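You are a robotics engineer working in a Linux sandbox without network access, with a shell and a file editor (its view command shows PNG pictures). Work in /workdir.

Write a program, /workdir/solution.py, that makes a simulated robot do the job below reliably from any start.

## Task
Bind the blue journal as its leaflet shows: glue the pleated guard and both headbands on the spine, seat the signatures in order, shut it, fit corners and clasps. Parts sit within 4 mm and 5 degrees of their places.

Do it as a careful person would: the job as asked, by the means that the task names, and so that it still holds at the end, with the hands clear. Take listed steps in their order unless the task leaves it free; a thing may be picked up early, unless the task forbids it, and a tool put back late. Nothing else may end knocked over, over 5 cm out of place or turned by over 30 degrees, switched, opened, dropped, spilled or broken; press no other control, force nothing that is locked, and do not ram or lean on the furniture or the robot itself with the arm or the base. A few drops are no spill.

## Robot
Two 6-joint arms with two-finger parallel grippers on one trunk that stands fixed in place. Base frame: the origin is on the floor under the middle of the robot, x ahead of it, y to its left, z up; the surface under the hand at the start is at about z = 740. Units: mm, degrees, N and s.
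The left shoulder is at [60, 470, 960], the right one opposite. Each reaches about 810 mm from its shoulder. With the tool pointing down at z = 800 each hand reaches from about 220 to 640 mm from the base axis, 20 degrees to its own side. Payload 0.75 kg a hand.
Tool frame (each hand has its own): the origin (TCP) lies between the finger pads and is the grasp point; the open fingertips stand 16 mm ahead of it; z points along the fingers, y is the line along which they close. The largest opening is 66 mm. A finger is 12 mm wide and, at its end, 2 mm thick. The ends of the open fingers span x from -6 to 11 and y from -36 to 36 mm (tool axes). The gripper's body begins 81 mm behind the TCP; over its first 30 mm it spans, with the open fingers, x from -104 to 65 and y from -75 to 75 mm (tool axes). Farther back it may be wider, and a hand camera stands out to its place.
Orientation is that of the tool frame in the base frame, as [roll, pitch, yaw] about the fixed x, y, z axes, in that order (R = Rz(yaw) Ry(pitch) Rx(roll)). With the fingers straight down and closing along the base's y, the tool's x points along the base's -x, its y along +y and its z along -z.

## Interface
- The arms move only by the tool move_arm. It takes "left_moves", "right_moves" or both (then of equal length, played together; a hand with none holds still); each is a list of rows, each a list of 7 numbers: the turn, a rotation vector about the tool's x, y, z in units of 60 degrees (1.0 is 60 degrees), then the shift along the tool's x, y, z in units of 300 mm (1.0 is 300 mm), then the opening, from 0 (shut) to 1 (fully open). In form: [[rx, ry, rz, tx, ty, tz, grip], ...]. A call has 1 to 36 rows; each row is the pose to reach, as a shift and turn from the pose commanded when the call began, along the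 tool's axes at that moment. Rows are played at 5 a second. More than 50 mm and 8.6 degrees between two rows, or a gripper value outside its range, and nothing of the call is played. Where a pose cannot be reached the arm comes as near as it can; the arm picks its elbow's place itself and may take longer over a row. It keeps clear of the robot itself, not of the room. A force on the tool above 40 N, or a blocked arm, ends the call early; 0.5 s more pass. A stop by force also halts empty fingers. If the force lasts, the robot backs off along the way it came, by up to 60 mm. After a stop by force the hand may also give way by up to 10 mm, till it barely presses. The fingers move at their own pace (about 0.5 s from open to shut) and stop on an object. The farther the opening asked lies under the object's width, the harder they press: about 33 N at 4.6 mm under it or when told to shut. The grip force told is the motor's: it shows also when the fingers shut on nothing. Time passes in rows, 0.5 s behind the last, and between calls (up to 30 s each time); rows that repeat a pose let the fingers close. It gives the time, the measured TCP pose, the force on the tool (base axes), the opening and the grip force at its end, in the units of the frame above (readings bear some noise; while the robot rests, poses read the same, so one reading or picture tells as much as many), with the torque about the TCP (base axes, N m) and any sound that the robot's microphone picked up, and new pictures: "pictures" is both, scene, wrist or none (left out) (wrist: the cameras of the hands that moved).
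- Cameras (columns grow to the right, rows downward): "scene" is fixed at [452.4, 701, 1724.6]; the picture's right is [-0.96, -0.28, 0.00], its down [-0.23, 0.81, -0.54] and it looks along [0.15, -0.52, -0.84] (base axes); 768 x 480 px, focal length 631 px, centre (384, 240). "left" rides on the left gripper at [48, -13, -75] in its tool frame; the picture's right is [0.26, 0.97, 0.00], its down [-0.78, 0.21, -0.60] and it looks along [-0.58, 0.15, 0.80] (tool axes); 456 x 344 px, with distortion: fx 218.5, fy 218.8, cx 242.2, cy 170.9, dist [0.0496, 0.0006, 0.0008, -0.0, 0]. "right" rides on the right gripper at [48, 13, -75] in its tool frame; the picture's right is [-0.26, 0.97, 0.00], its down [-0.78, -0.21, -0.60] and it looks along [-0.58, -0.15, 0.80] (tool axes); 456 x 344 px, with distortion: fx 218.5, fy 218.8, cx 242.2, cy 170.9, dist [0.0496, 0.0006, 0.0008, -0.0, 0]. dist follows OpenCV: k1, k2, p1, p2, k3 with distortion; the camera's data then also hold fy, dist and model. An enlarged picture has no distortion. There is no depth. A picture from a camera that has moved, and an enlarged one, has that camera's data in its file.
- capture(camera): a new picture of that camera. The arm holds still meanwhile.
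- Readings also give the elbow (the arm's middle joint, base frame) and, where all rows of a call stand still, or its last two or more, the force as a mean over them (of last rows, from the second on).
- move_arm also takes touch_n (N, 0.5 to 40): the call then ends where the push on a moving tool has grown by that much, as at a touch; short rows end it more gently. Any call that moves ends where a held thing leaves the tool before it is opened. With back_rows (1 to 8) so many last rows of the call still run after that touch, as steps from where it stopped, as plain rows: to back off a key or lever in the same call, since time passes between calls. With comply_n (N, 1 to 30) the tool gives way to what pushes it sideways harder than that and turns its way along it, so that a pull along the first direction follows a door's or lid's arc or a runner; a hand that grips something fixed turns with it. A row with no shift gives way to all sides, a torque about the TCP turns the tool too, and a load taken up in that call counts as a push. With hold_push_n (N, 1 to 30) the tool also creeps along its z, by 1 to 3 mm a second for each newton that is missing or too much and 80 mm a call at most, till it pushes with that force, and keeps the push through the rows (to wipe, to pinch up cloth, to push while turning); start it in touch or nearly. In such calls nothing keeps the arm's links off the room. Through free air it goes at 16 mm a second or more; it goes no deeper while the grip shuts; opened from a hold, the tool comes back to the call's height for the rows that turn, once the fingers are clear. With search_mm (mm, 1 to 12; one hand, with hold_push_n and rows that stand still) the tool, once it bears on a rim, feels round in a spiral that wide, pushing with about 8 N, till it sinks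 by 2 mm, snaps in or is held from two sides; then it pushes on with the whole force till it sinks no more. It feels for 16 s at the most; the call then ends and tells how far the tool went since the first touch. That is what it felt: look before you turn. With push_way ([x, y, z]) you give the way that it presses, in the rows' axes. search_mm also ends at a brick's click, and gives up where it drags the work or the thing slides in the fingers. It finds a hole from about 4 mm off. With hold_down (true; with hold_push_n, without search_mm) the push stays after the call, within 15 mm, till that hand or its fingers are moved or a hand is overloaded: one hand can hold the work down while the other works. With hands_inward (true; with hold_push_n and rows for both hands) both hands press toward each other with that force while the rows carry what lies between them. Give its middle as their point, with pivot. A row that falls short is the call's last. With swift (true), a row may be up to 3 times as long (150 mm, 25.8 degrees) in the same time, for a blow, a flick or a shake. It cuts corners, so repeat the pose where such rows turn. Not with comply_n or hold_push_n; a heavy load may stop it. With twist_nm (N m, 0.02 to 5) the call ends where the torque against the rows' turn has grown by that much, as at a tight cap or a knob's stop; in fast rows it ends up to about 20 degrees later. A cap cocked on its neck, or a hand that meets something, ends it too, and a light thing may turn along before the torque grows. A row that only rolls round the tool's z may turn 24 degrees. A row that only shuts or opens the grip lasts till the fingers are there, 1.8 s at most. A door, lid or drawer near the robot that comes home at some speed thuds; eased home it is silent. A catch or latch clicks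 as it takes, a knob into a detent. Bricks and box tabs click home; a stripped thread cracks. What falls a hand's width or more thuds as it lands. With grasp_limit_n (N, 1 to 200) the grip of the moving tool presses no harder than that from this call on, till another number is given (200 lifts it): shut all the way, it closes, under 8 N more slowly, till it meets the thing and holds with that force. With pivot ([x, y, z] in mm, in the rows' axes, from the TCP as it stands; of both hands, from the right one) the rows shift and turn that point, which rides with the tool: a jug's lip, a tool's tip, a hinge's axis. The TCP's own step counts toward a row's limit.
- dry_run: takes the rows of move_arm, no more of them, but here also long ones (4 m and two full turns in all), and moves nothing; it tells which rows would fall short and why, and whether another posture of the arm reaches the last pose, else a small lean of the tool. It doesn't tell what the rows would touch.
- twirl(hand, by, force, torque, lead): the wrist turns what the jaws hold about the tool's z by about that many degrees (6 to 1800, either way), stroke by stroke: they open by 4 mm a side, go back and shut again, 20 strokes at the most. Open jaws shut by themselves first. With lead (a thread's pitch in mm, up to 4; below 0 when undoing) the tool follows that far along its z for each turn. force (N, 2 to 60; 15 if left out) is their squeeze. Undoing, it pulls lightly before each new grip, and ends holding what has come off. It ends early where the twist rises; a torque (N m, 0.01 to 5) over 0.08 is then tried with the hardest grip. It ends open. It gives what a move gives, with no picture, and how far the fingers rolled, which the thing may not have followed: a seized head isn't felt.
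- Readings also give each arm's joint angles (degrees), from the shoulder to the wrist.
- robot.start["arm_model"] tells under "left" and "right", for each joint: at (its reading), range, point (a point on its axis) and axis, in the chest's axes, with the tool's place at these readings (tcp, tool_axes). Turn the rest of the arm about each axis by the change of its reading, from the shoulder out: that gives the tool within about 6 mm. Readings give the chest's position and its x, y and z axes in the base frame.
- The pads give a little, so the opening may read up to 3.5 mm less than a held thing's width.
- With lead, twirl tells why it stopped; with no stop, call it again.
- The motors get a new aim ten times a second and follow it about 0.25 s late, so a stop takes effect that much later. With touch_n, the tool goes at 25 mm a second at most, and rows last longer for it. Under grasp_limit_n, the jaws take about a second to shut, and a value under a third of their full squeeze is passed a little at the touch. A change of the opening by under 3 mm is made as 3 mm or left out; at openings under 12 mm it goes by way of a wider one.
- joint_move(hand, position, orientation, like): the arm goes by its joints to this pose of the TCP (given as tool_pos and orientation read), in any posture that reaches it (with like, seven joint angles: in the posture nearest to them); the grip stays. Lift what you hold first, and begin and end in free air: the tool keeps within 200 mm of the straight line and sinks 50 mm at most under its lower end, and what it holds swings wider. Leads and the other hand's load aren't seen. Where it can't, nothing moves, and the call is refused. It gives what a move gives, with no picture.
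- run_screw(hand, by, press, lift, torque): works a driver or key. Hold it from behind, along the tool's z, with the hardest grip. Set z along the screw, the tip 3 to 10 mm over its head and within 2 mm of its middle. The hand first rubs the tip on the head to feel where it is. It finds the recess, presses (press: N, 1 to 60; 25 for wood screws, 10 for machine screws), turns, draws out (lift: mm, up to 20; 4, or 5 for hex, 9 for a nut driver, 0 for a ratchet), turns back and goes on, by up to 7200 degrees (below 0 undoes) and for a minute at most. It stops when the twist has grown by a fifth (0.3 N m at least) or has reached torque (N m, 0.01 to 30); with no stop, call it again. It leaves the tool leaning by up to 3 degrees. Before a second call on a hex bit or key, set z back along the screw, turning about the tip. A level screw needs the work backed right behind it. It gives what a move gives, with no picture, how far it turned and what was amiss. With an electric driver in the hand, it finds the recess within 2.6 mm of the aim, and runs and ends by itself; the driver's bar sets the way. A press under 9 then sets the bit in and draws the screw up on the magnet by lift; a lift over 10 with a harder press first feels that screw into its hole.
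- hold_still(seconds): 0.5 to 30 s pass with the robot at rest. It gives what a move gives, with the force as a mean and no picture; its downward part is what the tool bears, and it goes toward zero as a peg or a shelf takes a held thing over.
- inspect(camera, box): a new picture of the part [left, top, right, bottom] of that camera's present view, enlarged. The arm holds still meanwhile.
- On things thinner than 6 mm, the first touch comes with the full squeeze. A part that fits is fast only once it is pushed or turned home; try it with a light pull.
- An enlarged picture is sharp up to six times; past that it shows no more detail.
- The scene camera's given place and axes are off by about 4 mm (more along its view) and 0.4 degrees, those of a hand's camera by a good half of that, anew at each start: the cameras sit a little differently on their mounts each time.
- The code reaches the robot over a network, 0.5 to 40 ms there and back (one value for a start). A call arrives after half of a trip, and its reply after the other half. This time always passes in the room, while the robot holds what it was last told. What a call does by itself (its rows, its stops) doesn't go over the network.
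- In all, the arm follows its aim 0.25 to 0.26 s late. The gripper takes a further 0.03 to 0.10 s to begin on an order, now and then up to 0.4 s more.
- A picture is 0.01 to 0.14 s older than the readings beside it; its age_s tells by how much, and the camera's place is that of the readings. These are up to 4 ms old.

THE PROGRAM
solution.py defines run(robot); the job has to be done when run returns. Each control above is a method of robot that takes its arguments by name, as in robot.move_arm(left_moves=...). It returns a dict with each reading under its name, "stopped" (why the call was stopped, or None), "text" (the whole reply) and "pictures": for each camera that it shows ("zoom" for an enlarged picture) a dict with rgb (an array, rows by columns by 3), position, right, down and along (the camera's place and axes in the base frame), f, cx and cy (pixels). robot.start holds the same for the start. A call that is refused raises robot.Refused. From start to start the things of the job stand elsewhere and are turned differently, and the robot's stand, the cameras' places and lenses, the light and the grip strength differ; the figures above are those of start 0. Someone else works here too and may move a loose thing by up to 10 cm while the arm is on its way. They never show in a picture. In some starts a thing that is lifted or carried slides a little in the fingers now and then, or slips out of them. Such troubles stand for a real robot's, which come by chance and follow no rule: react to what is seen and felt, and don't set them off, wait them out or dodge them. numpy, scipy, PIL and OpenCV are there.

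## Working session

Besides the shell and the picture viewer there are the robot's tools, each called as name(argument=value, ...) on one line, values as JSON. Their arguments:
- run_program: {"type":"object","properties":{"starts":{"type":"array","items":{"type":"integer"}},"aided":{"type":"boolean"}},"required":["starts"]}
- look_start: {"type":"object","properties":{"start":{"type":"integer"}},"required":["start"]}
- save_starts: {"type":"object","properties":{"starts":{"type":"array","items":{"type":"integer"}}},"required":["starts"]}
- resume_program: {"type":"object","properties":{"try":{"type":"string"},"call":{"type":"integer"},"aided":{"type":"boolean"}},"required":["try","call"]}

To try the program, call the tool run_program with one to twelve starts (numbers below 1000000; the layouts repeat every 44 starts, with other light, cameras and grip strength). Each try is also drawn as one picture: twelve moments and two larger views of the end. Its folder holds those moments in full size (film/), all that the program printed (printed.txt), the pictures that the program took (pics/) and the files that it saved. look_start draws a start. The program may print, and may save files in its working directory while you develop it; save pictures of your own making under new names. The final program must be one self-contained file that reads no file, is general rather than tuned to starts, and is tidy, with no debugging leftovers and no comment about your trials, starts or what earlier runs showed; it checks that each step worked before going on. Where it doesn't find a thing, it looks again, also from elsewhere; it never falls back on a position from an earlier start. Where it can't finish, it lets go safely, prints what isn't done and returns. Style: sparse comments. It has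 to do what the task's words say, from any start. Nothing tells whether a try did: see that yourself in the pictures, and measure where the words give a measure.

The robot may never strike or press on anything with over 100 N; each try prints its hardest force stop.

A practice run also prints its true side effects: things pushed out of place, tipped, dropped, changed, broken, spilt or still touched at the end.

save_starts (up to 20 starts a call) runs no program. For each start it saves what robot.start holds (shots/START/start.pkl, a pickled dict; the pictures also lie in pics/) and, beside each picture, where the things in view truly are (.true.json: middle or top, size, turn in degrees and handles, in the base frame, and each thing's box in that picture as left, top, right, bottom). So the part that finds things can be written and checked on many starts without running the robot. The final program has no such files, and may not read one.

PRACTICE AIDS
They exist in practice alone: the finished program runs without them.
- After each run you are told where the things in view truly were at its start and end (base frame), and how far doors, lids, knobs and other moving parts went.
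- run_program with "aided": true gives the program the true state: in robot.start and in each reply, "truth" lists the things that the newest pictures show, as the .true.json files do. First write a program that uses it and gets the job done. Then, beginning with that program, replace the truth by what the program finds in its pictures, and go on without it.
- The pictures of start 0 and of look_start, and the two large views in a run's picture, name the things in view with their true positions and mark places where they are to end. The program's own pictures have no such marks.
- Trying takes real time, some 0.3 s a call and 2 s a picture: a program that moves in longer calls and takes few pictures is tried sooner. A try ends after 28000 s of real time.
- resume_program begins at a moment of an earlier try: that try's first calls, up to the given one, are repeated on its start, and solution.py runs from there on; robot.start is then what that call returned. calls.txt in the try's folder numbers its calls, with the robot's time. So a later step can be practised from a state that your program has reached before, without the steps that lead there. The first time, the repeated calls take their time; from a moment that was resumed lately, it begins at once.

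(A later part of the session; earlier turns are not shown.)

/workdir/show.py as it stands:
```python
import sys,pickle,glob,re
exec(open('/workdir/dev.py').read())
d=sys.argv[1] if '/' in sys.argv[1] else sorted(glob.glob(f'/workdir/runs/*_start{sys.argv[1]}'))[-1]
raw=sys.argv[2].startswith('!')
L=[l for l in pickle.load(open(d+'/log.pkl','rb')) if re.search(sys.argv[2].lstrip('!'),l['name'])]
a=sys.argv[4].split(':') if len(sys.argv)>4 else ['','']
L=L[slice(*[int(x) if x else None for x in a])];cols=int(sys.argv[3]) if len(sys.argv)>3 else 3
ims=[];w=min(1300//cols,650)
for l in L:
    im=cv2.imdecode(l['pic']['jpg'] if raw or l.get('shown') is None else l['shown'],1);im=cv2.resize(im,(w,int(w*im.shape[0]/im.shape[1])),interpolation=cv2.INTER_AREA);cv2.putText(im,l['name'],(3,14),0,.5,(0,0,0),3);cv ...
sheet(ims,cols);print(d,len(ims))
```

run_program(starts=[5,17,9,20,28,16], aided=true)

```text
start 5: the program ran to its end; ended at 1287 s after 985 calls; force stops 0; side effects: none; picture: runs/039_start5/film.png
truly, at the start (base frame, mm): pleated guard middle [294.0, 178.0, 757.0], turned -1.0 degrees; striped headband middle [445.0, -225.0, 756.0], turned 7.0 degrees; striped headband middle [571.0, -193.0, 756.0], turned 67.0 degrees; red tabbed signature middle [442.0, 389.0, 800.0], turned -90.0 degrees; yellow tabbed signature middle [442.0, 313.0, 800.0], turned -90.0 degrees; green tabbed signature middle [442.0, 465.0, 800.0], turned -90.0 degrees; blue tabbed signature middle [442.0, 351.0, 800.0], turned -90.0 degrees; purple tabbed signature middle [442.0, 427.0, 800.0], turned -90.0 degrees; brass corner middle [392.0, -170.0, 776.0], turned -90.0 degrees; brass corner middle [323.0, -170.0, 776.0], turned 90.0 degrees; brass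 corner middle [392.0, -230.0, 776.0], turned -90.0 degrees; brass corner middle [323.0, -230.0, 776.0], turned 90.0 degrees; brass clasp middle [357.0, -85.0, 760.0], turned -86.0 degrees; brass clasp middle [307.0, -85.0, 760.0], turned -95.0 degrees; case back board middle [452.0, 36.0, 772.0], turned to -0.0 degrees (shut 90.0, open 0.0); blue journal case middle [452.0, 115.0, 772.0], turned -90.0 degrees
truly, at the end (base frame, mm): pleated guard middle [448.0, 118.0, 784.0], turned -90.0 degrees; striped headband middle [368.0, 121.0, 782.0], turned -90.0 degrees; red tabbed signature middle [448.0, 136.0, 830.0], turned -90.0 degrees; yellow tabbed signature middle [448.0, 128.0, 830.0], turned -90.0 degrees; green tabbed signature middle [449.0, 121.0, 830.0], turned -90.0 degrees; blue tabbed signature middle [447.0, 113.0, 830.0], turned -90.0 degrees; purple tabbed signature middle [449.0, 106.0, 831.0], turned -90.0 degrees; brass corner middle [392.0, -170.0, 776.0], turned -90.0 degrees; brass corner middle [323.0, -170.0, 776.0], turned 90.0 degrees; brass corner middle [392.0, -230.0, 776.0], turned -90.0 degrees; brass corner middle [323.0, -230.0, 776.0], turned 90.0 degrees; brass clasp middle [357.0, -85.0, 760.0], turned -86.0 degrees; brass clasp middle [307.0, -85.0, 760.0], turned -95.0 degrees; nozzle glue bottle middle [517.0, -220.0, 813.0], turned -90.0 degrees; case front board middle [449.0, 149.0, 830.0], turned to 88.0 degrees (shut 90.0, open 0.0); blue journal case middle [449.0, 122.0, 772.0], turned -90.0 degrees
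truly, parts that move: case back board turns from 90 (shut) to 0 (open) degrees: -0 at the start, -0 to 90.3 on the way, -0 at the end; case front board turns from 90 (shut) to 0 (open) degrees: -0 at the start, -0 to 89.8 on the way, 88 at the end
Not done: shutting the back board; squaring the boards; a clasp; a clasp; a corner; a corner; a corner; a corner; the last check of the boards; the pleated guard is not quite in its place

start 17: the program ran to its end; ended at 863 s after 653 calls; force stops 0; side effects: none; picture: runs/039_start17/film.png
truly, at the start (base frame, mm): pleated guard middle [362.0, -33.0, 757.0], turned 166.0 degrees; striped headband middle [344.0, -301.0, 756.0], turned -161.0 degrees; striped headband middle [627.0, -236.0, 755.0], turned 180.0 degrees; red tabbed signature middle [492.0, 289.0, 800.0], turned -90.0 degrees; yellow tabbed signature middle [492.0, 213.0, 800.0], turned -90.0 degrees; green tabbed signature middle [492.0, 365.0, 800.0], turned -90.0 degrees; blue tabbed signature middle [492.0, 251.0, 800.0], turned -90.0 degrees; purple tabbed signature middle [492.0, 327.0, 800.0], turned -90.0 degrees; brass corner middle [441.0, -270.0, 776.0], turned -90.0 degrees; brass corner middle [373.0, -270.0, 776.0], turned 90.0 degrees; brass corner middle [441.0, -330.0, 776.0], turned -90.0 degrees; brass corner middle [373.0, -330.0, 776.0], turned 90.0 degrees; brass clasp middle [530.0, -178.0, 760.0], turned 164.0 degrees; brass clasp middle [357.0, -185.0, 760.0], turned -95.0 degrees; case front board middle [502.0, 94.0, 772.0], turned to -0.0 degrees (shut 90.0, open 0.0); blue journal case middle [502.0, 15.0, 772.0], turned -90.0 degrees
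truly, at the end (base frame, mm): pleated guard middle [505.0, 16.0, 783.0], turned -90.0 degrees; striped headband middle [589.0, 17.0, 782.0], turned -91.0 degrees; striped headband middle [395.0, 16.0, 752.0], turned 92.0 degrees; red tabbed signature middle [492.0, 288.0, 800.0], turned -90.0 degrees; yellow tabbed signature middle [492.0, 212.0, 800.0], turned -90.0 degrees; green tabbed signature middle [494.0, 362.0, 800.0], turned -90.0 degrees; blue tabbed signature middle [492.0, 250.0, 800.0], turned -90.0 degrees; purple tabbed signature middle [491.0, 324.0, 800.0], turned -90.0 degrees; brass corner middle [443.0, -271.0, 776.0], turned -90.0 degrees; brass corner middle [374.0, -271.0, 776.0], turned 90.0 degrees; brass corner middle [443.0, -331.0, 776.0], turned -90.0 degrees; brass corner middle [374.0, -331.0, 776.0], turned 90.0 degrees; brass clasp middle [531.0, -179.0, 760.0], turned 165.0 degrees; brass clasp middle [358.0, -186.0, 760.0], turned -95.0 degrees; case front board middle [505.0, 96.0, 772.0], turned to -0.0 degrees (shut 90.0, open 0.0); nozzle glue bottle middle [568.0, -321.0, 813.0], turned -90.0 degrees
truly, parts that move: case front board turns from 90 (shut) to 0 (open) degrees: -0 at the start, -0 to -0 on the way, -0 at the end; case back board turns from 90 (shut) to 0 (open) degrees: -0 at the start, -0 to -0 on the way, -0 at the end
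Not done: a headband; the red signature; the yellow signature; the green signature; the blue signature; the purple signature; shutting the front board; shutting the back board; squaring the boards; a clasp; a clasp; a corner; a corner; a corner; a corner; the last check of the boards

start 9: the program ran to its end; ended at 1451 s after 1189 calls; force stops 0; side effects: none; picture: runs/039_start9/film.png
truly, at the start (base frame, mm): pleated guard middle [477.0, -70.0, 757.0], turned -88.0 degrees; striped headband middle [594.0, -148.0, 744.0], turned -126.0 degrees; striped headband middle [459.0, -204.0, 756.0], turned 90.0 degrees; red tabbed signature middle [442.0, 389.0, 800.0], turned -90.0 degrees; yellow tabbed signature middle [442.0, 313.0, 800.0], turned -90.0 degrees; green tabbed signature middle [442.0, 465.0, 800.0], turned -90.0 degrees; blue tabbed signature middle [442.0, 351.0, 800.0], turned -90.0 degrees; purple tabbed signature middle [442.0, 427.0, 800.0], turned -90.0 degrees; brass corner middle [391.0, -170.0, 776.0], turned -90.0 degrees; brass corner middle [323.0, -170.0, 776.0], turned 90.0 degrees; brass corner middle [391.0, -230.0, 776.0], turned -90.0 degrees; brass corner middle [323.0, -230.0, 776.0], turned 90.0 degrees; brass clasp middle [357.0, -85.0, 760.0], turned -86.0 degrees; brass clasp middle [307.0, -85.0, 760.0], turned -95.0 degrees; case back board middle [452.0, 36.0, 772.0], turned to -0.0 degrees (shut 90.0, open 0.0); case front board middle [452.0, 194.0, 772.0], turned to -0.0 degrees (shut 90.0, open 0.0)
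truly, at the end (base frame, mm): pleated guard middle [453.0, 119.0, 783.0], turned -89.0 degrees; striped headband middle [371.0, 117.0, 782.0], turned 92.0 degrees; red tabbed signature middle [452.0, 133.0, 829.0], turned -89.0 degrees; yellow tabbed signature middle [453.0, 126.0, 829.0], turned -89.0 degrees; green tabbed signature middle [453.0, 118.0, 829.0], turned -89.0 degrees; blue tabbed signature middle [453.0, 111.0, 829.0], turned -89.0 degrees; purple tabbed signature middle [453.0, 104.0, 829.0], turned -89.0 degrees; brass corner middle [376.0, 143.0, 874.0], turned 92.0 degrees; brass corner middle [526.0, 147.0, 874.0], turned -88.0 degrees; brass corner middle [378.0, 94.0, 874.0], turned 92.0 degrees; brass corner middle [527.0, 98.0, 874.0], turned -89.0 degrees; brass clasp middle [420.0, 120.0, 879.0], turned 91.0 degrees; brass clasp middle [484.0, 123.0, 879.0], turned 92.0 degrees; case front board middle [452.0, 145.0, 830.0], turned to 89.4 degrees (shut 90.0, open 0.0); nozzle glue bottle middle [519.0, -221.0, 813.0], turned -90.0 degrees; case back board middle [453.0, 95.0, 830.0], turned to 91.4 degrees (shut 90.0, open 0.0)
truly, parts that move: case back board turns from 90 (shut) to 0 (open) degrees: -0 at the start, -1.1 to 91.4 on the way, 91.4 at the end; case front board turns from 90 (shut) to 0 (open) degrees: -0 at the start, -0 to 90.4 on the way, 89.4 at the end
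The journal is bound.

start 20: the program ran to its end; ended at 1345 s after 1071 calls; force stops 0; side effects: none; picture: runs/039_start20/film.png
truly, at the start (base frame, mm): pleated guard middle [527.0, -20.0, 757.0], turned -88.0 degrees; striped headband middle [493.0, -85.0, 756.0], turned -171.0 degrees; striped headband middle [642.0, -153.0, 744.0], turned 64.0 degrees; red tabbed signature middle [492.0, 439.0, 800.0], turned -90.0 degrees; yellow tabbed signature middle [492.0, 363.0, 800.0], turned -90.0 degrees; green tabbed signature middle [492.0, 515.0, 800.0], turned -90.0 degrees; blue tabbed signature middle [492.0, 401.0, 800.0], turned -90.0 degrees; purple tabbed signature middle [492.0, 477.0, 800.0], turned -90.0 degrees; brass corner middle [441.0, -120.0, 776.0], turned -90.0 degrees; brass corner middle [373.0, -120.0, 776.0], turned 90.0 degrees; brass corner middle [441.0, -180.0, 776.0], turned -90.0 degrees; brass corner middle [373.0, -180.0, 776.0], turned 90.0 degrees; brass clasp middle [407.0, -35.0, 760.0], turned -86.0 degrees; brass clasp middle [357.0, -35.0, 760.0], turned -95.0 degrees; case back board middle [502.0, 86.0, 772.0], turned to -0.0 degrees (shut 90.0, open 0.0); nozzle glue bottle middle [567.0, -170.0, 813.0], turned -90.0 degrees
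truly, at the end (base frame, mm): striped headband middle [422.0, 162.0, 782.0], turned -88.0 degrees; red tabbed signature middle [502.0, 178.0, 830.0], turned -89.0 degrees; yellow tabbed signature middle [504.0, 171.0, 830.0], turned -89.0 degrees; green tabbed signature middle [503.0, 164.0, 830.0], turned -89.0 degrees; blue tabbed signature middle [504.0, 157.0, 830.0], turned -89.0 degrees; purple tabbed signature middle [504.0, 149.0, 830.0], turned -89.0 degrees; brass corner middle [427.0, 187.0, 874.0], turned 92.0 degrees; brass corner middle [578.0, 191.0, 874.0], turned -88.0 degrees; brass corner middle [429.0, 139.0, 874.0], turned 92.0 degrees; brass corner middle [579.0, 142.0, 874.0], turned -89.0 degrees; brass clasp middle [535.0, 166.0, 879.0], turned 92.0 degrees; brass clasp middle [471.0, 165.0, 879.0], turned 91.0 degrees; case front board middle [502.0, 190.0, 830.0], turned to 90.2 degrees (shut 90.0, open 0.0); case back board middle [504.0, 140.0, 830.0], turned to 90.3 degrees (shut 90.0, open 0.0); blue journal case middle [503.0, 165.0, 772.0], turned -88.0 degrees; binding board middle [483.0, 164.0, 767.0], turned -90.0 degrees
truly, parts that move: case back board turns from 90 (shut) to 0 (open) degrees: -0 at the start, -2.1 to 90.6 on the way, 90.3 at the end; case front board turns from 90 (shut) to 0 (open) degrees: -0 at the start, -0 to 90.3 on the way, 90.2 at the end
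Not done: the glue does not show everywhere

start 28: the program ran to its end; ended at 1392 s after 1102 calls; force stops 0; side effects: none; picture: runs/039_start28/film.png
truly, at the start (base frame, mm): pleated guard middle [680.0, -150.0, 756.0], turned 175.0 degrees; striped headband middle [700.0, -281.0, 748.0], turned -92.0 degrees; red tabbed signature middle [542.0, 289.0, 800.0], turned -90.0 degrees; yellow tabbed signature middle [542.0, 213.0, 800.0], turned -90.0 degrees; green tabbed signature middle [542.0, 365.0, 800.0], turned -90.0 degrees; blue tabbed signature middle [542.0, 251.0, 800.0], turned -90.0 degrees; purple tabbed signature middle [542.0, 327.0, 800.0], turned -90.0 degrees; brass corner middle [491.0, -270.0, 776.0], turned -90.0 degrees; brass corner middle [423.0, -270.0, 776.0], turned 90.0 degrees; brass corner middle [491.0, -330.0, 776.0], turned -90.0 degrees; brass corner middle [423.0, -330.0, 776.0], turned 90.0 degrees; brass clasp middle [466.0, -188.0, 760.0], turned 104.0 degrees; brass clasp middle [407.0, -185.0, 760.0], turned -95.0 degrees; case back board middle [552.0, -64.0, 772.0], turned to -0.0 degrees (shut 90.0, open 0.0); blue journal case middle [552.0, 15.0, 772.0], turned -90.0 degrees; binding board middle [532.0, 15.0, 767.0], turned -90.0 degrees
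truly, at the end (base frame, mm): pleated guard middle [555.0, 18.0, 784.0], turned 94.0 degrees; striped headband middle [474.0, 18.0, 782.0], turned -88.0 degrees; red tabbed signature middle [554.0, 34.0, 830.0], turned -86.0 degrees; yellow tabbed signature middle [554.0, 24.0, 830.0], turned -86.0 degrees; green tabbed signature middle [554.0, 17.0, 830.0], turned -86.0 degrees; blue tabbed signature middle [555.0, 10.0, 830.0], turned -86.0 degrees; purple tabbed signature middle [555.0, 3.0, 830.0], turned -86.0 degrees; brass corner middle [492.0, -273.0, 776.0], turned -90.0 degrees; brass corner middle [423.0, -273.0, 776.0], turned 90.0 degrees; brass corner middle [492.0, -333.0, 776.0], turned -90.0 degrees; brass corner middle [423.0, -333.0, 776.0], turned 90.0 degrees; brass clasp middle [523.0, -188.0, 760.0], turned -180.0 degrees; brass clasp middle [408.0, -188.0, 760.0], turned -95.0 degrees; nozzle glue bottle middle [618.0, -323.0, 813.0], turned -90.0 degrees; case front board middle [553.0, 49.0, 829.0], turned to 84.1 degrees (shut 90.0, open 0.0)
truly, parts that move: case back board turns from 90 (shut) to 0 (open) degrees: -0 at the start, -5.6 to 92 on the way, 92 at the end; case front board turns from 90 (shut) to 0 (open) degrees: -0 at the start, -0.1 to 89.4 on the way, 84.1 at the end
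Not done: a clasp; a clasp; a corner; a corner; a corner; a corner; the last check of the boards; the headband is not quite in its place

start 16: the program ran to its end; ended at 1486 s after 1173 calls; force stops 0; side effects: none; picture: runs/039_start16/film.png
truly, at the start (base frame, mm): pleated guard middle [577.0, -70.0, 757.0], turned -88.0 degrees; striped headband middle [687.0, -156.0, 752.0], turned -19.0 degrees; striped headband middle [688.0, -204.0, 752.0], turned -31.0 degrees; red tabbed signature middle [542.0, 389.0, 800.0], turned -90.0 degrees; yellow tabbed signature middle [542.0, 313.0, 800.0], turned -90.0 degrees; green tabbed signature middle [542.0, 465.0, 800.0], turned -90.0 degrees; blue tabbed signature middle [542.0, 351.0, 800.0], turned -90.0 degrees; purple tabbed signature middle [542.0, 427.0, 800.0], turned -90.0 degrees; brass corner middle [491.0, -170.0, 776.0], turned -90.0 degrees; brass corner middle [423.0, -170.0, 776.0], turned 90.0 degrees; brass corner middle [491.0, -230.0, 776.0], turned -90.0 degrees; brass corner middle [423.0, -230.0, 776.0], turned 90.0 degrees; brass clasp middle [457.0, -85.0, 760.0], turned -86.0 degrees; brass clasp middle [407.0, -85.0, 760.0], turned -95.0 degrees; case front board middle [552.0, 194.0, 772.0], turned to -0.0 degrees (shut 90.0, open 0.0); case back board middle [552.0, 36.0, 772.0], turned to -0.0 degrees (shut 90.0, open 0.0)
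truly, at the end (base frame, mm): pleated guard middle [554.0, 121.0, 784.0], turned 91.0 degrees; striped headband middle [472.0, 120.0, 782.0], turned 90.0 degrees; red tabbed signature middle [553.0, 135.0, 830.0], turned -89.0 degrees; yellow tabbed signature middle [553.0, 128.0, 830.0], turned -89.0 degrees; green tabbed signature middle [553.0, 120.0, 830.0], turned -89.0 degrees; blue tabbed signature middle [554.0, 113.0, 830.0], turned -89.0 degrees; purple tabbed signature middle [553.0, 106.0, 830.0], turned -89.0 degrees; brass corner middle [479.0, 146.0, 874.0], turned 91.0 degrees; brass corner middle [628.0, 147.0, 874.0], turned -89.0 degrees; brass corner middle [479.0, 97.0, 874.0], turned 89.0 degrees; brass corner middle [629.0, 98.0, 874.0], turned -89.0 degrees; brass clasp middle [586.0, 123.0, 879.0], turned 91.0 degrees; brass clasp middle [522.0, 123.0, 879.0], turned 90.0 degrees; case front board middle [553.0, 146.0, 830.0], turned to 89.8 degrees (shut 90.0, open 0.0); case back board middle [554.0, 97.0, 830.0], turned to 90.9 degrees (shut 90.0, open 0.0); blue journal case middle [554.0, 121.0, 772.0], turned -89.0 degrees
truly, parts that move: case front board turns from 90 (shut) to 0 (open) degrees: -0 at the start, -0 to 90.3 on the way, 89.8 at the end; case back board turns from 90 (shut) to 0 (open) degrees: -0 at the start, -0 to 91.3 on the way, 90.9 at the end
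The journal is bound.
```

```bash
cd /workdir && cat > tr <<'E'
#!/bin/bash
# troubles of a start
./lg $1 '^==|Trouble|>>|  at |STRAY|GONE|glue p|flaw' ${2:-150} | grep -v 'changed by as much' | awk '/^==/{h=$0;next}{if(h)print substr(h,1,46);h="";print}' | head -${3:-30}
E
chmod +x tr; mv tr ltr; ./ltr 5; ./lg 5 '' 230 '== 4 ' '== 5 ' | grep -v '^  loc\|^  find'
```

```text
== 3 gluing call 159 clock 259 cpu 80
  glue pieces=[21.3 23.4 22.4 15.1 10.2] bare=3.71
  glue pieces=[7.7 17.9 25.3 14.1 8.4] bare=3.71
  glue pieces=[5.4] bare=3.71
  glue pieces=[31.6] bare=3.71
  glue pieces=[22.3 21.5 21.1 15.3 11.0] bare=4.25
  glue pieces=[7.2 17.8 24.6 14.9 7.7] bare=4.25
  glue pieces=[25.2] bare=4.25
  glue pieces=[31.8] bare=4.25
  at set_down:1621 < put_away:1853 < glue:1888
Trouble: the glue bottle cannot be set down there
== 3 gluing call 297 clock 439 cpu 93
  STRAYED what=glue bottle was=0.27 now=0.72
  at set_down:1621 < put_away:1853 < glue:1888
Trouble: the glue bottle cannot be set down there
== 3 gluing call 318 clock 468 cpu 94
  STRAYED what=glue bottle was=0.15 now=0.52
== 13 shutting the back board call 799 clock 1
  at shut:2053
Trouble: the back board is not upright
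== 13 shutting the back board call 831 clock 1
  STRAYED what=back board was=0.56 now=0.77
  at shut:2053
Trouble: the back board is not upright
== 13 shutting the back board call 859 clock 1
  STRAYED what=back board was=0.56 now=0.78
  at shut:2053
Trouble: the back board is not upright
== 13 shutting the back board call 887 clock 1
  STRAYED what=back board was=0.59 now=0.77
== 4 the pleated guard call 330 clock 488 cpu 95
  look74 0.81 | tool [-0.6 -0.2 0.3 0.1 0 -0.1]
  lead 75 0.79 [-4.1 -230.7] pleated guard [-9.5 -229.3 -16.4] y30 T0
  lead 76 0.72 [93.7 -208.7] headband [89.5 -210.7 -18.1] y29 T0
  lead 77 0.70 [123.6 -306.9] headband [119.6 -308.0 -18.1] y67 T0
  look78 0.81 | tool [0 -0.5 -0.2 0 0 0]
  second 79 0.73 [119.6 -308.0] headband [119.1 -308.3 -18.1] y68 T0
  plan what=pleated guard n=302 cost=2.86 awk=1.93 slants=[5.1 5.0] at=[0 0 9.0] open=57.40
  look81 0.78 | tool [-0.7 0.2 0.9 -0.4 -0.1 -0.2] | pleated guard 0.80 [0.5 0.2 -0.1 0 0 0]
  look83 0.72 | tool [-0.1 -0.3 0.4 -0.2 -0.1 -0.1] | pleated guard 0.73 [-0.4 0.4 -0.1 0 0 0.1]
  take end=[-0.8 0.5 0.6 -0.1 0 0.1] gap=36.90 what=guard est=[356.3 -227.1 757.7][-0.1 0] true=[357.0 -216.0 757.0]y-150T0
  look87 0.82 | tool [0.6 -0.2 0.2 0 -0.2 0.1] | tool [0.1 0.1 -0.3 0 0 0.1] | pleated guard 0.76 [0.5 -0.2 -0.9 0.3 0.5 -0.1] | case 0.87 [0 -0.2 0 0 0 0]
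  look91 0.75 | tool [-0.1 0 -0.9 0 0.2 0] | tool [-0.5 -0.1 -0.1 0 0 0] | pleated guard 0.65 [0 0.2 -0.1 -0.5 0.4 0.1] | case 0.86 [0 0.1 0 0 0 0]
  bring miss=[0.4 0.3 0.6 -0.1 0.1 0] what=guard est=[364.8 1.8 789.0][0 -0.1] true=[365.0 13.0 790.0]y-90T0
  >> 384 move_arm stopped in row 3 (right hand): the force on the tool changed by as much as was asked
  lower miss=[-0.2 -0.8 0.8 -0.1 -0.1 0] what=guard est=[365.1 1.2 784.4][-0.2 -0.1] true=[365.0 12.0 785.0]y-90T0
  look95 0.8 | tool [0.4 -1.6 0.1 0.1 0.1 0] | tool [-0.2 -0.9 0.2 -0.1 -0.1 0.1] | pleated guard 0.71 [-0.7 -3.1 -0.6 -0.3 0 -0.4] | case 0.81 [0.9 1.5 0 0 0 0.3]
  fitted share=0.71 mm=4.02 degrees=0.60 what=guard est=[365.3 -0.4 783.8][-0.5 -0.1] true=[365.0 12.0 784.0]y-90T1
== 5 a headband call 391 clock 562 cpu 107
```

```bash
cd /workdir && python3 show.py 5 '^(8[89]|9[0-5]):' 4 && ./lg 5 '' 230 '== 3 ' '== 4 ' | grep -v '^  loc\|^  find\|glue p' | cut -c1-200
```

```text
/workdir/runs/039_start5 8
== 3 gluing call 159 clock 259 cpu 80
  plan what=glue bottle n=3652 cost=3.17 awk=1.81 slants=[20.0 20.0] at=[0 0 70.0] open=54
  look41 0.64 | tool [0 0.5 0.5 -0.2 0.1 0.1] | glue bottle 0.63 [-0.2 -0.5 -0.7 -0.4 0.2 0]
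  look43 0.7 | tool [0.2 -0.1 0 0.1 0 0.2] | glue bottle 0.73 [0.2 0.2 -0.1 0 0 0]
  take end=[0.1 0.6 1.3 0.2 0.1 0] gap=32.50 what=bottle est=[431.0 -332.8 812.0][-0.3 0.2] true=[431.0 -321.0 813.0]y-90T2
  look47 0.81 | tool [-0.1 -0.5 1.3 0.3 0.1 0.1] | tool [0.3 0.5 -1.8 0 -0.1 0] | glue bottle 0.74 [-1.5 1.1 0.2 -0.2 -1.0 0] | case 0.86 [-0.4 0.1 0 0 0 0]
  look51 0.8 | tool [0 -0.5 -0.7 0.1 -0.1 0.1] | tool [-0.1 0.2 0.4 0 0 0] | glue bottle 0.77 [-0.1 -0.3 0.1 0.1 0 0.1] | case 0.86 [-0.1 0.1 0 0 0 0]
  bring miss=[-0.1 0.2 0.4 0 -0.1 -0.2] what=bottle est=[305.1 10.2 834.1][0 0.1] true=[304.0 22.0 837.0]y1T2
  look57 0.82 | tool [0.2 0.4 -0.2 0 0 0] | tool [0 -0.6 0 0.3 0.1 0] | glue bottle 0.69 [0.6 0.8 0 -0.5 0.3 -0.2] | case 0.88 [0.3 0.1 0 0 0 0]
  look63 0.83 | tool [0 -0.1 -0.1 0 0 0] | tool [0 0.2 0.5 0.2 0 -0.1] | glue bottle 0.70 [-1.0 0.5 2.2 -0.5 -0.1 -0.2] | case 0.88 [0.1 0.2 0 0 0 0]
  look65 0.71 | tool [-0.3 0.4 0.4 -0.1 -0.1 0.2] | glue bottle 0.74 [-0.7 -0.1 0 0 -0.4 0]
  >> 283 move_arm stopped in row 4 (right hand): the force on the tool changed by as much as was asked
  >> 284 move_arm stopped in row 4 (right hand): the force on the tool changed by as much as was asked
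  lower miss=[1.6 -0.7 5.7 -0.3 -0.7 0] what=bottle est=[432.9 -333.6 817.7][-0.6 -0.5] true=[434.0 -321.0 826.0]y-87T1
  at set_down:1621 < put_away:1853 < glue:1888
Trouble: the glue bottle cannot be set down there
== 3 gluing call 297 clock 439 cpu 93
  STRAYED what=glue bottle was=0.27 now=0.72
  look68 0.71 | tool [0.2 0.4 -0.2 -0.1 0 0.1] | glue bottle 0.72 [-6.0 -0.5 -9.8 0 -5.2 -0.2]
  >> 304 move_arm stopped in row 4 (right hand): the force on the tool changed by as much as was asked
  >> 305 move_arm stopped in row 5 (right hand): the force on the tool changed by as much as was asked
  lower miss=[-0.5 5.0 8.7 0.1 -0.7 0.3] what=bottle est=[431.1 -327.9 821.0][-0.3 -0.5] true=[433.0 -320.0 826.0]y-90T13
  at set_down:1621 < put_away:1853 < glue:1888
Trouble: the glue bottle cannot be set down there
== 3 gluing call 318 clock 468 cpu 94
  STRAYED what=glue bottle was=0.15 now=0.52
  look71 0.57 | tool [0.2 -0.7 0 0 0 0.1] | glue bottle 0.52 [16.1 -1.1 3.8 0 12.6 0.2]
  lower miss=[0.7 0.1 -2.1 0.2 -0.4 -0.1] what=bottle est=[432.0 -333.0 810.3][-0.2 -0.2] true=[431.0 -322.0 813.0]y-89T0
  look73 0.77 | tool [0 0.7 0.3 -0.3 0.2 -0.1] | glue bottle 0.78 [-0.1 0.3 0 0 0 0.6]
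== 4 the pleated guard call 330 clock 488 cpu 95
```

View /workdir/v/m.png

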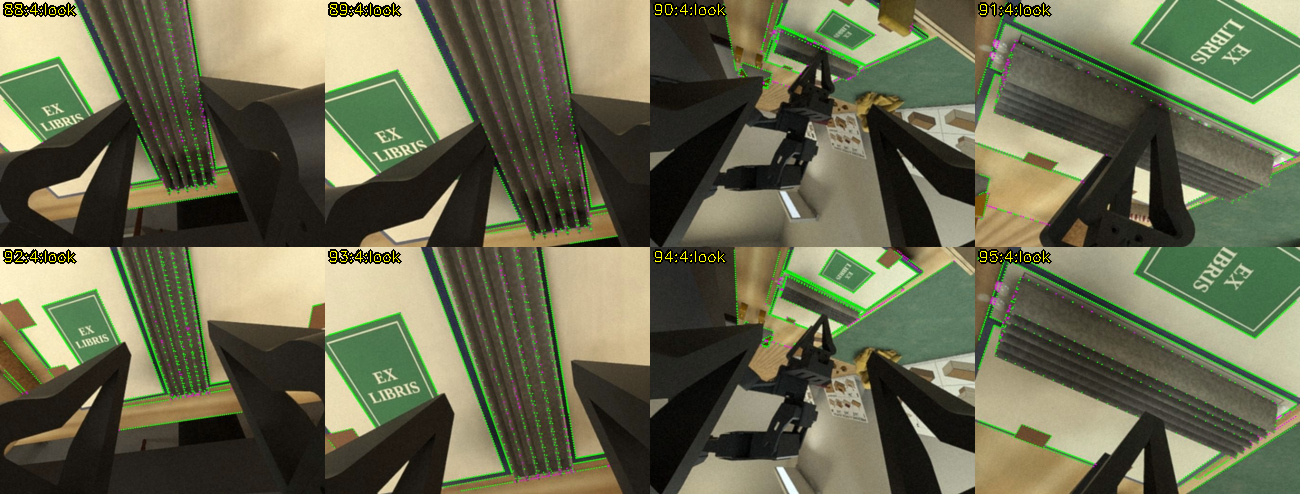

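```bash
cd /workdir && ./ltr 17 | grep -v 'glue p' | head -14; ./lg 17 'plan|take|bring|lower|fitted|look|STRAY|==' 215 '== 5 ' '== 7' | head -44 | sed 's/headband/band/g; s/pleated //; s/| tool [^|]*//g'
```

```text
== 2 laying out guard and headbands call 111 c
  STRAYED what=headband was=0.17 now=0.64
== 3 gluing call 201 clock 254 cpu 41
== 6 a headband call 416 clock 536 cpu 67
  STRAYED what=headband was=0.28 now=0.40
  at fit:1942 < fit_band:1962
Trouble: the headband does not sit right
== 6 a headband call 478 clock 613 cpu 75
  STRAYED what=headband was=0.45 now=0.74
  at take:1526 < rearrange:1671 < <genexpr>:1818 < ready:1818 < fetch:1866 < fit:1917
Trouble: the fingers missed the headband
== 6 a headband call 509 clock 653 cpu 80
  STRAYED what=headband was=0.18 now=0.76
  at take:1526 < rearrange:1671 < <genexpr>:1818 < ready:1818 < fetch:1866 < fit:1917
== 5 a band call 363 clock 471 cpu 57
  plan what=band n=214 cost=21.66 awk=2.43 slants=[25.0 25.0] at=[4.0 0 15.0] open=56
  plan what=band n=105 cost=21.66 awk=2.65 slants=[25.0 25.0] at=[-4.0 0 15.0] open=56
  look92 0.6 | band 0.56 [0 -0.3 0 0 0 -0.3]
  look94 0.6 | band 0.58 [-0.1 0 0 0 0 0]
  take end=[0.7 -0.4 0.1 -0.2 0 -0.1] gap=34.80 what=band est=[383.2 -259.7 755.9][0 0] true=[385.0 -251.0 756.0]y120T0
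  look98 0.77 | band 0.70 [-0.1 0 0 -0.2 0.1 0.2] | case 0.80 [0.2 -0.3 0 0 0 -0.1] | guard 0.78 [0.2 0 0 0 0 -0.1]
  look102 0.75 | band 0.60 [0.1 0 -0.1 0 0.1 -0.1] | case 0.80 [0.3 -0.1 0 0 0 0.1] | guard 0.75 [0.1 0 0 0 0 0]
  bring miss=[0.9 0.4 1.0 0.3 -0.1 0.2] what=band est=[466.8 -1.1 801.9][-0.2 0.1] true=[469.0 7.0 802.0]y-90T0
  lower miss=[0.7 1.2 0.5 0.1 -0.3 -0.2] what=band est=[468.5 0.6 782.4][0.1 -0.3] true=[470.0 9.0 783.0]y-90T1
  look106 0.76 | band 0.57 [0.1 -0.5 -0.2 0 -0.3 0.1] | case 0.75 [-0.4 0.1 0 0 0 0] | guard 0.76 [0.1 -0.1 0 -0.1 0.1 -0.1]
  fitted share=0.57 mm=1.88 degrees=0.66 what=band est=[468.2 0.1 782.2][0.1 -0.7] true=[470.0 9.0 782.0]y-90T1
== 6 a band call 416 clock 536 cpu 67
  plan what=band n=731 cost=3.35 awk=1.29 slants=[10.0 10.0] at=[-2.0 0 10.0] open=56
  look108 0.67 | band 0.59 [-0.1 -0.2 -0.1 0 0 -0.2]
  look110 0.71 | band 0.67 [0.1 0.7 0.1 0 0 -0.1]
  take end=[0 0.9 0.8 0.1 0.1 -0.1] gap=34.80 what=band est=[312.2 -211.3 755.8][0 0] true=[314.0 -204.0 756.0]y-31T0
  look114 0.75 | band 0.68 [0.9 0 -0.1 -0.1 0.1 0] | case 0.77 [-0.3 0.2 0 0 0 0.1] | guard 0.71 [-0.1 -0.1 0 0 -0.1 0.1]
  look118 0.72 | band 0.64 [0.1 0 -0.1 -0.1 0 0] | case 0.73 [0 -0.1 0 0 0 0] | guard 0.69 [0 0 0 0.1 0 0]
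  bring miss=[-0.1 0 -0.8 -0.2 -0.2 0.1] what=band est=[302.7 -0.7 803.7][0.3 0.2] true=[307.0 8.0 804.0]y90T0
  lower miss=[3.5 3.3 18.2 0.9 -0.8 0] what=band est=[306.2 2.8 800.3][0.9 -0.8] true=[310.0 11.0 801.0]y90T1
  STRAYED what=band was=0.28 now=0.40
  look122 0.67 | band 0.40 [-6.0 -0.2 8.4 -5.9 12.0 0.5] | case 0.66 [2.3 2.3 0 0 0 -0.8] | guard 0.66 [-0.1 0 0.1 0 0 0]
  fitted share=0.40 mm=26.85 degrees=12.31 what=band
== 6 a band call 478 clock 613 cpu 75
  plan what=band n=557 cost=4.16 awk=2.54 slants=[6.2 15.0] at=[-2.0 0 10.0] open=56
  plan what=band n=1780 cost=2.53 awk=2.18 slants=[15.0 14.9] at=[0 0 11.0] open=28
  look125 0.67 | band 0.59 [1.0 0 -0.2 0.4 0.8 0]
  STRAYED what=band was=0.45 now=0.74
  look127 0.74 | band 0.74 [-3.4 1.7 7.7 1.2 9.4 0.2]
  take end=[0.6 1.3 3.9 0.2 0 0.1] gap=0 what=band
  at take:1526 < rearrange:1671 < <genexpr>:1818 < ready:1818 < fetch:1866 < fit:1917
== 6 a band call 509 clock 653 cpu 80
  plan what=band n=445 cost=4.95 awk=2.53 slants=[4.7 25.1] at=[-2.0 0 10.0] open=56
  plan what=band n=1547 cost=3.39 awk=2.33 slants=[4.7 24.9] at=[0 0 10.0] open=56
  look130 0.71 | band 0.63 [3.1 -0.9 -2.2 0.3 -0.9 -0.9]
  STRAYED what=band was=0.18 now=0.76
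  look132 0.71 | band 0.76 [-1.4 3.6 7.4 10.2 1.0 -3.0]
  take end=[0 1.4 2.7 0.3 0 -0.2] gap=0 what=band
  at take:1526 < rearrange:1671 < <genexpr>:1818 < ready:1818 < fetch:1866 < fit:1917
== 6 a band call 541 clock 700 cpu 84
  plan what=band n=688 cost=3.62 awk=1.91 slants=[9.9 15.1] at=[-2.0 0 10.0] open=56
  plan what=band n=1955 cost=2.27 awk=1.92 slants=[9.9 14.9] at=[0 0 13.0] open=56
  STRAYED what=band was=0.40 now=0.75
```

```bash
cd /workdir && ./ltr 28 | grep -v 'glue p' | head -24; ./lg 28 'take|bring|lower|fitted|look|STRAY|==|>>' 215 '== 4 ' '== 7' | head -44 | sed 's/headband/band/g; s/pleated //; s/| tool [^|]*//g'
```

```text
== 2 laying out guard and headbands call 39 cl
  at locate:1005 < look:1013 < look:1346 < see:1506 < check_on:1513 < set_down:1626
Trouble: the binding board is not where it was
  >> CASE MOVED 141 move_arm [436.0, -36.0, 774.0] [438.0, -31.0, 774.0]
== 3 gluing call 150 clock 200 cpu 42
== 5 a headband call 298 clock 380 cpu 59
  STRAYED what=pleated guard was=0.61 now=0.73
== 6 a headband call 347 clock 435 cpu 67
  STRAYED what=headband was=0.33 now=0.48
== 15 a clasp call 834 clock 1048 cpu 119
  at fit:1924 < fit_clasp:1969
Trouble: the clasp did not go on
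== 15 a clasp call 887 clock 1115 cpu 125
  at fit:1924 < fit_clasp:1969
Trouble: the clasp did not go on
== 15 a clasp call 928 clock 1168 cpu 130
  at fit:1924 < fit_clasp:1969
Trouble: the clasp did not go on
== 15 a clasp call 966 clock 1218 cpu 135
  at fit:1924 < fit_clasp:1969
Trouble: the clasp did not go on
== 15 a clasp call 1010 clock 1273 cpu 140
  at fit:1924 < fit_clasp:1969
Trouble: the clasp did not go on
== 4 the guard call 256 clock 339 cpu 53
  look63 0.77 | guard 0.80 [0.6 2.5 -0.1 0 0 0]
  look65 0.75 | guard 0.77 [-0.1 0.3 0 0 0 0.2]
  take end=[0.6 0.7 0.7 -0.1 0 -0.3] gap=36.70 what=guard est=[452.7 -294.6 757.6][0 0] true=[452.0 -299.0 757.0]y30T0
  look69 0.79 | guard 0.74 [0.4 -0.3 -1.0 0.1 0.7 0.5] | case 0.85 [0 1.2 0 0 0 0.1]
  look73 0.72 | guard 0.62 [-1.0 0.3 0.2 -0.6 0.6 0] | case 0.82 [-0.1 -0.2 0 0 0 0]
  bring miss=[-0.2 -0.2 -0.2 -0.2 -0.2 0.2] what=guard est=[440.5 -50.9 789.8][0.1 0.2] true=[440.0 -54.0 791.0]y92T1
  >> 291 move_arm stopped in row 3 (right hand): the force on the tool changed by as much as was asked
  lower miss=[-0.8 0 -0.4 0 -0.3 0.2] what=guard est=[439.6 -51.1 783.2][-0.1 -0.3] true=[439.0 -54.0 784.0]y92T0
  look77 0.78 | guard 0.68 [-1.6 0.2 0.2 0.7 -0.2 0.3] | case 0.79 [0.3 0.5 0 0 0 0]
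  fitted share=0.68 mm=2.38 degrees=0.90 what=guard est=[438.3 -50.7 783.4][0.6 -0.4] true=[439.0 -54.0 784.0]y92T1
== 5 a band call 298 clock 380 cpu 59
  look79 0.69 | band 0.66 [0.3 -0.2 0 0 0 -0.6]
  look81 0.66 | band 0.64 [0.3 0 0 0 0 0.2]
  take end=[0.8 -0.5 1.0 0.1 0 0.2] gap=34.80 what=band est=[319.9 -435.3 756.2][-0.1 -0.1] true=[319.0 -440.0 756.0]y38T0
  STRAYED what=guard was=0.61 now=0.73
  look85 0.79 | band 0.77 [0.3 -0.1 0.4 0 -0.1 -0.3] | case 0.81 [0.2 0.4 0 0 0 0] | guard 0.73 [2.6 -0.7 0 0 0.5 -0.3]
  look89 0.77 | band 0.78 [-0.1 0 0.1 -0.1 -0.1 -0.1] | case 0.78 [0 0.3 0 0 0 0] | guard 0.71 [0 0.2 0.1 -0.1 0.1 -0.1]
  bring miss=[0.2 -0.2 -0.5 0 0 0] what=band est=[522.4 -47.0 803.4][0 0] true=[520.0 -51.0 804.0]y-88T0
  >> 341 move_arm stopped in row 3 (right hand): the force on the tool changed by as much as was asked
  lower miss=[-0.2 0.3 -0.2 0 -0.2 0] what=band est=[522.4 -46.9 781.7][-0.1 -0.2] true=[520.0 -50.0 782.0]y-88T0
  look93 0.73 | band 0.62 [0 0.5 -0.3 -0.4 0.2 -0.4] | case 0.73 [0.1 0.2 0 0 0 0] | guard 0.66 [0 0.2 0 -0.2 0.1 -0.2]
  fitted share=0.62 mm=1.15 degrees=0.60 what=band est=[522.5 -46.2 781.4][-0.5 0] true=[520.0 -50.0 782.0]y-88T0
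== 6 a band call 347 clock 435 cpu 67
  look95 0.84 | band 0.83 [0.2 -1.1 0 0 0 0.3]
  look97 0.81 | band 0.81 [0.2 -0.2 0 0 0 0]
  take end=[-0.7 -0.9 -0.2 0 0.2 -0.1] gap=34.80 what=band est=[701.5 -277.7 748.0][0 0] true=[700.0 -280.0 748.0]y-92T0
  look99 0.8 | band 0.83 [1.4 0 -0.1 -0.1 0.2 -0.1]
  >> 378 move_arm stopped in row 4 (right hand): the force on the tool changed by as much as was asked
  lower miss=[-1.3 -0.4 1.2 0.1 0.4 -0.2] what=band est=[456.9 -285.3 757.3][0.1 0.4] true=[455.0 -289.0 756.0]y90T1
  look101 0.7 | band 0.66 [-1.7 -0.1 0 0 0 -0.2]
  look103 0.62 | band 0.61 [-0.2 -0.1 0 0 0 -0.1]
  look105 0.73 | band 0.72 [0.2 -0.1 0 0 0 0.1]
  take end=[1.5 -0.2 1.1 0 -0.1 -0.1] gap=34.80 what=band est=[456.6 -285.2 756.0][0 0] true=[456.0 -289.0 756.0]y90T0
  look109 0.73 | band 0.68 [0.4 0.1 -0.6 -0.2 0 -0.1] | case 0.74 [-1.0 -0.7 0 0 0 0.1] | guard 0.67 [0.3 -0.2 -0.3 0.1 -0.2 0.2]
  look113 0.69 | band 0.61 [0.1 0.1 -0.1 -0.2 0 -0.1] | case 0.70 [0.3 0 0 0 0 0] | guard 0.59 [0 0 0.1 0 0 0.1]
  bring miss=[0.1 -0.4 -0.6 -0.1 -0.1 0.1] what=band est=[359.2 -52.9 803.6][0.1 0.1] true=[358.0 -56.0 803.0]y-88T1
  >> 422 move_arm stopped in row 3 (right hand): the force on the tool changed by as much as was asked
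  >> 423 move_arm stopped in row 4 (right hand): the force on the tool changed by as much as was asked
  lower miss=[2.9 3.8 14.5 1.0 -0.8 -0.2] what=band est=[362.4 -49.3 796.5][0.9 -0.8] true=[361.0 -53.0 796.0]y-88T2
  STRAYED what=band was=0.33 now=0.48
  look117 0.69 | band 0.48 [-2.3 0.7 -12.4 0.7 3.4 -1.1] | case 0.69 [1.3 -0.6 0 0 0 1.2] | guard 0.75 [-0.3 0 0.1 0 -0.1 0.1]
  fitted share=0.48 mm=5.34 degrees=3.28 what=band est=[361.8 -51.0 784.1][1.5 2.6] true=[360.0 -54.0 782.0]y-88T0
== 7 the red signature call 430 clock 534 cpu 78
```

```bash
cd /workdir && ./lg 28 '' 215 '== 2 ' '== 3' | grep -v 'lead\|second' | sed 's/headband/band/g; s/pleated //; s/| tool [^|]*//g' | tail -42 | cut -c1-150; ./lg 28 'cover|square|bring|lower|seated|==' 215 '== 7 ' '== 16' | sed 's/| tool [^|]*//g' | head -32 | cut -c1-150
```

```text
== 2 laying out guard and bands call 39 clock 40 cpu 25
  look17 0.66 
  look19 0.71 
  look20 0.75 
  look22 0.7 
  drag miss=[-0.5 0.7 0 0 0 -0.1] p=[437.9 -56.4 774.0]
  look23 0.82 
  look25 0.73 
  look26 0.85 
  look27 0.71 
  plan what=guard n=0
  plan what=guard n=0
  plan what=guard n=0
  plan what=guard n=0 twist=28
  plan what=guard n=0 twist=28
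  plan what=guard n=737 twist=-28 cost=14 awk=7.37 slants=[35.0 35.0] at=[-55.0 0 13.0] open=66
  look31 0.72 | guard 0.71 [0.8 -0.3 0 0 0 -0.2]
  look33 0.72 | guard 0.73 [1.0 0 -0.1 0 0 0.1]
  take end=[-1.7 -0.7 -0.9 -0.3 0.3 0.1] gap=36.70 what=guard
  look35 0.58 | guard 0.52 [1.0 -1.9 -2.5 1.0 -1.1 -1.1]
  lower miss=[0.7 0.3 -0.8 0 -0.1 -0.1] what=guard est=[448.3 -286.2 756.9][0 -0.1] true=[452.0 -298.0 759.0]y30T1
  loc 36 right 0.44 1353 [-2.2 -2.7 -2.9 -0.1 -1.0 -0.8]
  at locate:1005 < look:1013 < look:1346 < see:1506 < check_on:1513 < set_down:1626
Trouble: the binding board is not where it was
  >> CASE MOVED 141 move_arm [436.0, -36.0, 774.0] [438.0, -31.0, 774.0]
  find what=binding board share=0.77 p=[437.9 -55.0 774.0] yaw=0.11
  find what=case share=0.80 p=[440.5 -52.4 774.0] yaw=1.96
== 2 laying out guard and bands call 146 clock 195 cpu 38
  look38 0.72 
  plan what=guard n=324 cost=2.14 awk=1.71 slants=[5.0 5.0] at=[0 0 9.0] open=57.40
  plan what=band n=636 cost=8.76 awk=2.98 slants=[20.0 20.0] at=[4.0 0 13.0] open=44
  plan what=band n=192 cost=13.44 awk=6.32 slants=[30.0 30.0] at=[4.0 0 15.0] open=56
  plan what=band n=1200 cost=3.91 awk=2.31 slants=[15.0 15.0] at=[-2.0 0 10.0] open=56
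  plan what=band n=333 cost=8.58 awk=5.62 slants=[30.0 30.0] at=[-2.0 0 10.0] open=56
== 3 gluing call 150 clock 200 cpu 42
== 7 the red signature call 430 clock 534 cpu 78
  bring miss=[-0.3 0 0.3 -0.1 -0.2 0] what=signature est=[442.3 79.4 853.8][0.7 -3.3] true=[441.0 76.0 854.0]y-86T4
  seated share=0.79 mm=2.81 degrees=3.10 d=[-0.6 0.3 -1.3 3.0 0.6 0] what=signature est=[441.2 77.2 829.3][3.5 0.6] true=[439.0 74.0 830.0]y-87T4
== 8 the yellow signature call 529 clock 660 cpu 86
  bring miss=[0.2 0 -0.1 -0.3 0 0] what=signature est=[441.5 72.7 854.3][0.9 -3.5] true=[439.0 69.0 855.0]y-86T4
  seated share=0.75 mm=2.36 degrees=2.71 d=[-1.0 0.5 -1.1 2.6 0.5 -0.2] what=signature est=[440.6 70.7 829.5][3.1 0.5] true=[439.0 68.0 830.0]y-86T3
== 9 the green signature call 576 clock 709 cpu 92
  bring miss=[0.2 -0.1 -0.4 0.1 0 0] what=signature est=[441.6 65.4 854.6][0.5 -3.5] true=[440.0 62.0 855.0]y-86T4
  seated share=0.70 mm=3.91 degrees=2.67 d=[-1.6 -1.3 -1.5 2.5 1.0 0.4] what=signature est=[440.6 62.1 829.1][2.9 0.9] true=[439.0 60.0 830.0]y-86T4
== 10 the blue signature call 625 clock 759 cpu 97
  bring miss=[-0.3 0 -0.3 0 0 0] what=signature est=[442.4 58.8 854.4][0.6 -3.5] true=[440.0 57.0 854.0]y-87T4
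  seated share=0.76 mm=3.34 degrees=3.14 d=[-0.8 -0.3 -1.1 3.1 0.5 -0.1] what=signature est=[441.2 55.6 829.4][3.5 0.5] true=[439.0 53.0 830.0]y-86T4
== 11 the purple signature call 673 clock 810 cpu 103
  bring miss=[-0.1 -0.2 -0.5 -0.1 -0.1 0] what=signature est=[442.1 51.7 854.7][0.7 -3.5] true=[440.0 49.0 853.0]y-87T4
  seated share=0.71 mm=1.73 degrees=3.52 d=[-0.1 1.8 -1.2 3.2 0.4 -1.3] what=signature est=[441.8 50.7 829.3][3.6 0.3] true=[439.0 54.0 830.0]y-86T2
== 12 shutting the front board call 721 clock 867 cpu 109
  cover share=0.85 angle=06 true [0, 0]
  cover share=0.83 angle=88.95 true [88.9, 0]
== 13 shutting the back board call 742 clock 904 cpu 110
  cover share=0.79 angle=-0.32 true [88.4, 0]
  cover share=0.83 angle=90.18 true [88.2, 90.7]
== 14 squaring the boards call 793 clock 979 cpu 113
  square angles=[88.6 90.5] true [88.2, 90.7]
  square angles=[89.2 90.4] true [88.7, 90.6]
  square angles=[88.7 90.0] true [88.5, 89.9]
== 15 a clasp call 834 clock 1048 cpu 119
  bring miss=[-0.2 0.1 0.1 0.2 -0.1 0.1] what=clasp est=[472.2 -49.0 902.8][-0.2 0] true=[472.0 -52.0 903.0]y-87T0
  lower miss=[0.4 1.8 19.1 0.1 -0.5 0.3] what=clasp est=[472.4 -47.1 898.1][0.1 -0.5] true=[472.0 -50.0 898.0]y-87T0
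== 15 a clasp call 887 clock 1115 cpu 125
  bring miss=[0.1 0 0.2 0.1 -0.1 0.2] what=clasp est=[472.3 -47.9 902.6][-0.2 0.1] true=[472.0 -52.0 902.0]y-87T0
  lower miss=[0.7 5.0 18.1 1.1 -0.9 0.2] what=clasp est=[473.2 -42.6 897.1][1.1 -1.0] true=[473.0 -46.0 897.0]y-87T1
== 15 a clasp call 928 clock 1168 cpu 130
```

```bash
cd /workdir && for d in runs/037_* runs/039_*; do echo -n "${d#runs/} sig:"; grep seated $d/log.txt | sed -E 's/.*mm=([0-9.]+) degrees=([0-9.]+).*T([0-9]+)$/ \1,\2,T\3/' | tr -d '\n'; echo; echo -n "    glued:"; sed -n '/== 4 /,/== 7 /p' $d/log.txt | grep -E 'lower|fitted' | sed -E 's/.*lower miss=\[([^ ]+ [^ ]+ [^ ]+).*/ [\1]/; s/.*mm=([0-9.]+) degrees=([0-9.]+).*/ \1,\2;/' | tr -d '\n' | cut -c1-170; echo; done
```

```text
037_start14 sig: 1.14,0.86,T1 3.25,3.19,T3 1.65,0.82,T1 1.28,0.64,T1 3.51,3.08,T1
    glued: [-0.3 -0.4 -1.6] 0.85,1.87; [-1.1 -0.5 -0.5] 1.84,0.99; [0.7 1.6 3.9] 3.19,0.76;

037_start17 sig:
    glued: [0.6 -0.5 -0.3] 0.55,0.48;

037_start2 sig: 2.42,3.75,T4 1.48,1.50,T2 1.95,1.94,T2 2.86,3.78,T4 1.93,3.22,T4
    glued: [0.6 1.3 -0.4] 1.32,0.81; [-0.4 -0.1 -0.6] 1.55,0.89; [0.2 0.0 -0.8] 0.98,0.25;

037_start25 sig: 2.45,2.97,T3 2.07,1.31,T0 1.53,0.67,T0 1.53,1.55,T0 1.20,2.95,T0
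    glued: [-0.1 -0.4 -0.4] 0.65,0.13; [-0.9 -0.4 -0.0] 0.74,0.78; [0.3 -0.5 -0.3] 0.99,0.45;

037_start5 sig:
    glued:
037_start9 sig: 1.68,3.56,T3 1.75,1.80,T1 2.74,3.03,T1 2.38,2.56,T1 2.10,2.44,T1
    glued: [-0.3 0.6 -0.2] 0.99,0.47; [-0.7 0.4 -0.4] 1.02,0.55; [0.6 0.5 -0.2] [-0.4 0.2 -0.3] 0.94,0.45;

039_start16 sig: 1.31,0.21,T0 1.69,0.55,T0 1.86,1.74,T2 0.87,1.39,T0 1.22,1.07,T0
    glued: [-0.2 0.0 -0.9] 0.56,0.37; [-0.2 0.8 -0.2] [0.8 0.1 -0.3] 1.03,0.54; [0.3 -0.9 0.1] 0.50,0.20;

039_start17 sig:
    glued: [0.1 -0.9 -0.6] 0.41,0.33; [0.7 1.2 0.5] 1.88,0.66; [3.5 3.3 18.2] 26.85,12.31;

039_start20 sig: 1.09,0.85,T0 1.46,0.65,T1 1.96,1.36,T2 1.77,0.33,T1 2.00,1.07,T2
    glued: [-0.0 -1.2 -0.3] 0.65,0.30; [-0.3 1.5 -0.5] 2.12,0.42; [0.2 -0.7 -0.5] 0.83,0.42;

039_start28 sig: 2.81,3.10,T4 2.36,2.71,T3 3.91,2.67,T4 3.34,3.14,T4 1.73,3.52,T2
    glued: [-0.8 0.0 -0.4] 2.38,0.90; [-0.2 0.3 -0.2] 1.15,0.60; [-1.3 -0.4 1.2] [2.9 3.8 14.5] 5.34,3.28;

039_start5 sig: 1.27,0.28,T2 2.98,2.11,T4 1.24,0.75,T2 1.71,2.34,T1 3.87,2.44,T2
    glued: [-0.2 -0.8 0.8] 4.02,0.60; [0.7 -0.6 -0.7] 1.07,1.40; [1.2 -0.2 -0.4] 1.84,0.50;

039_start9 sig: 2.26,2.43,T3 6.02,4.40,T6 1.73,0.45,T0 2.20,2.55,T0 3.18,3.34,T3 2.53,2.08,T0
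    glued: [-0.2 0.1 -2.0] 1.69,1.54; [-0.6 -0.3 -0.4] 1.11,0.78; [-0.2 0.4 -1.0] 0.72,0.72;
```

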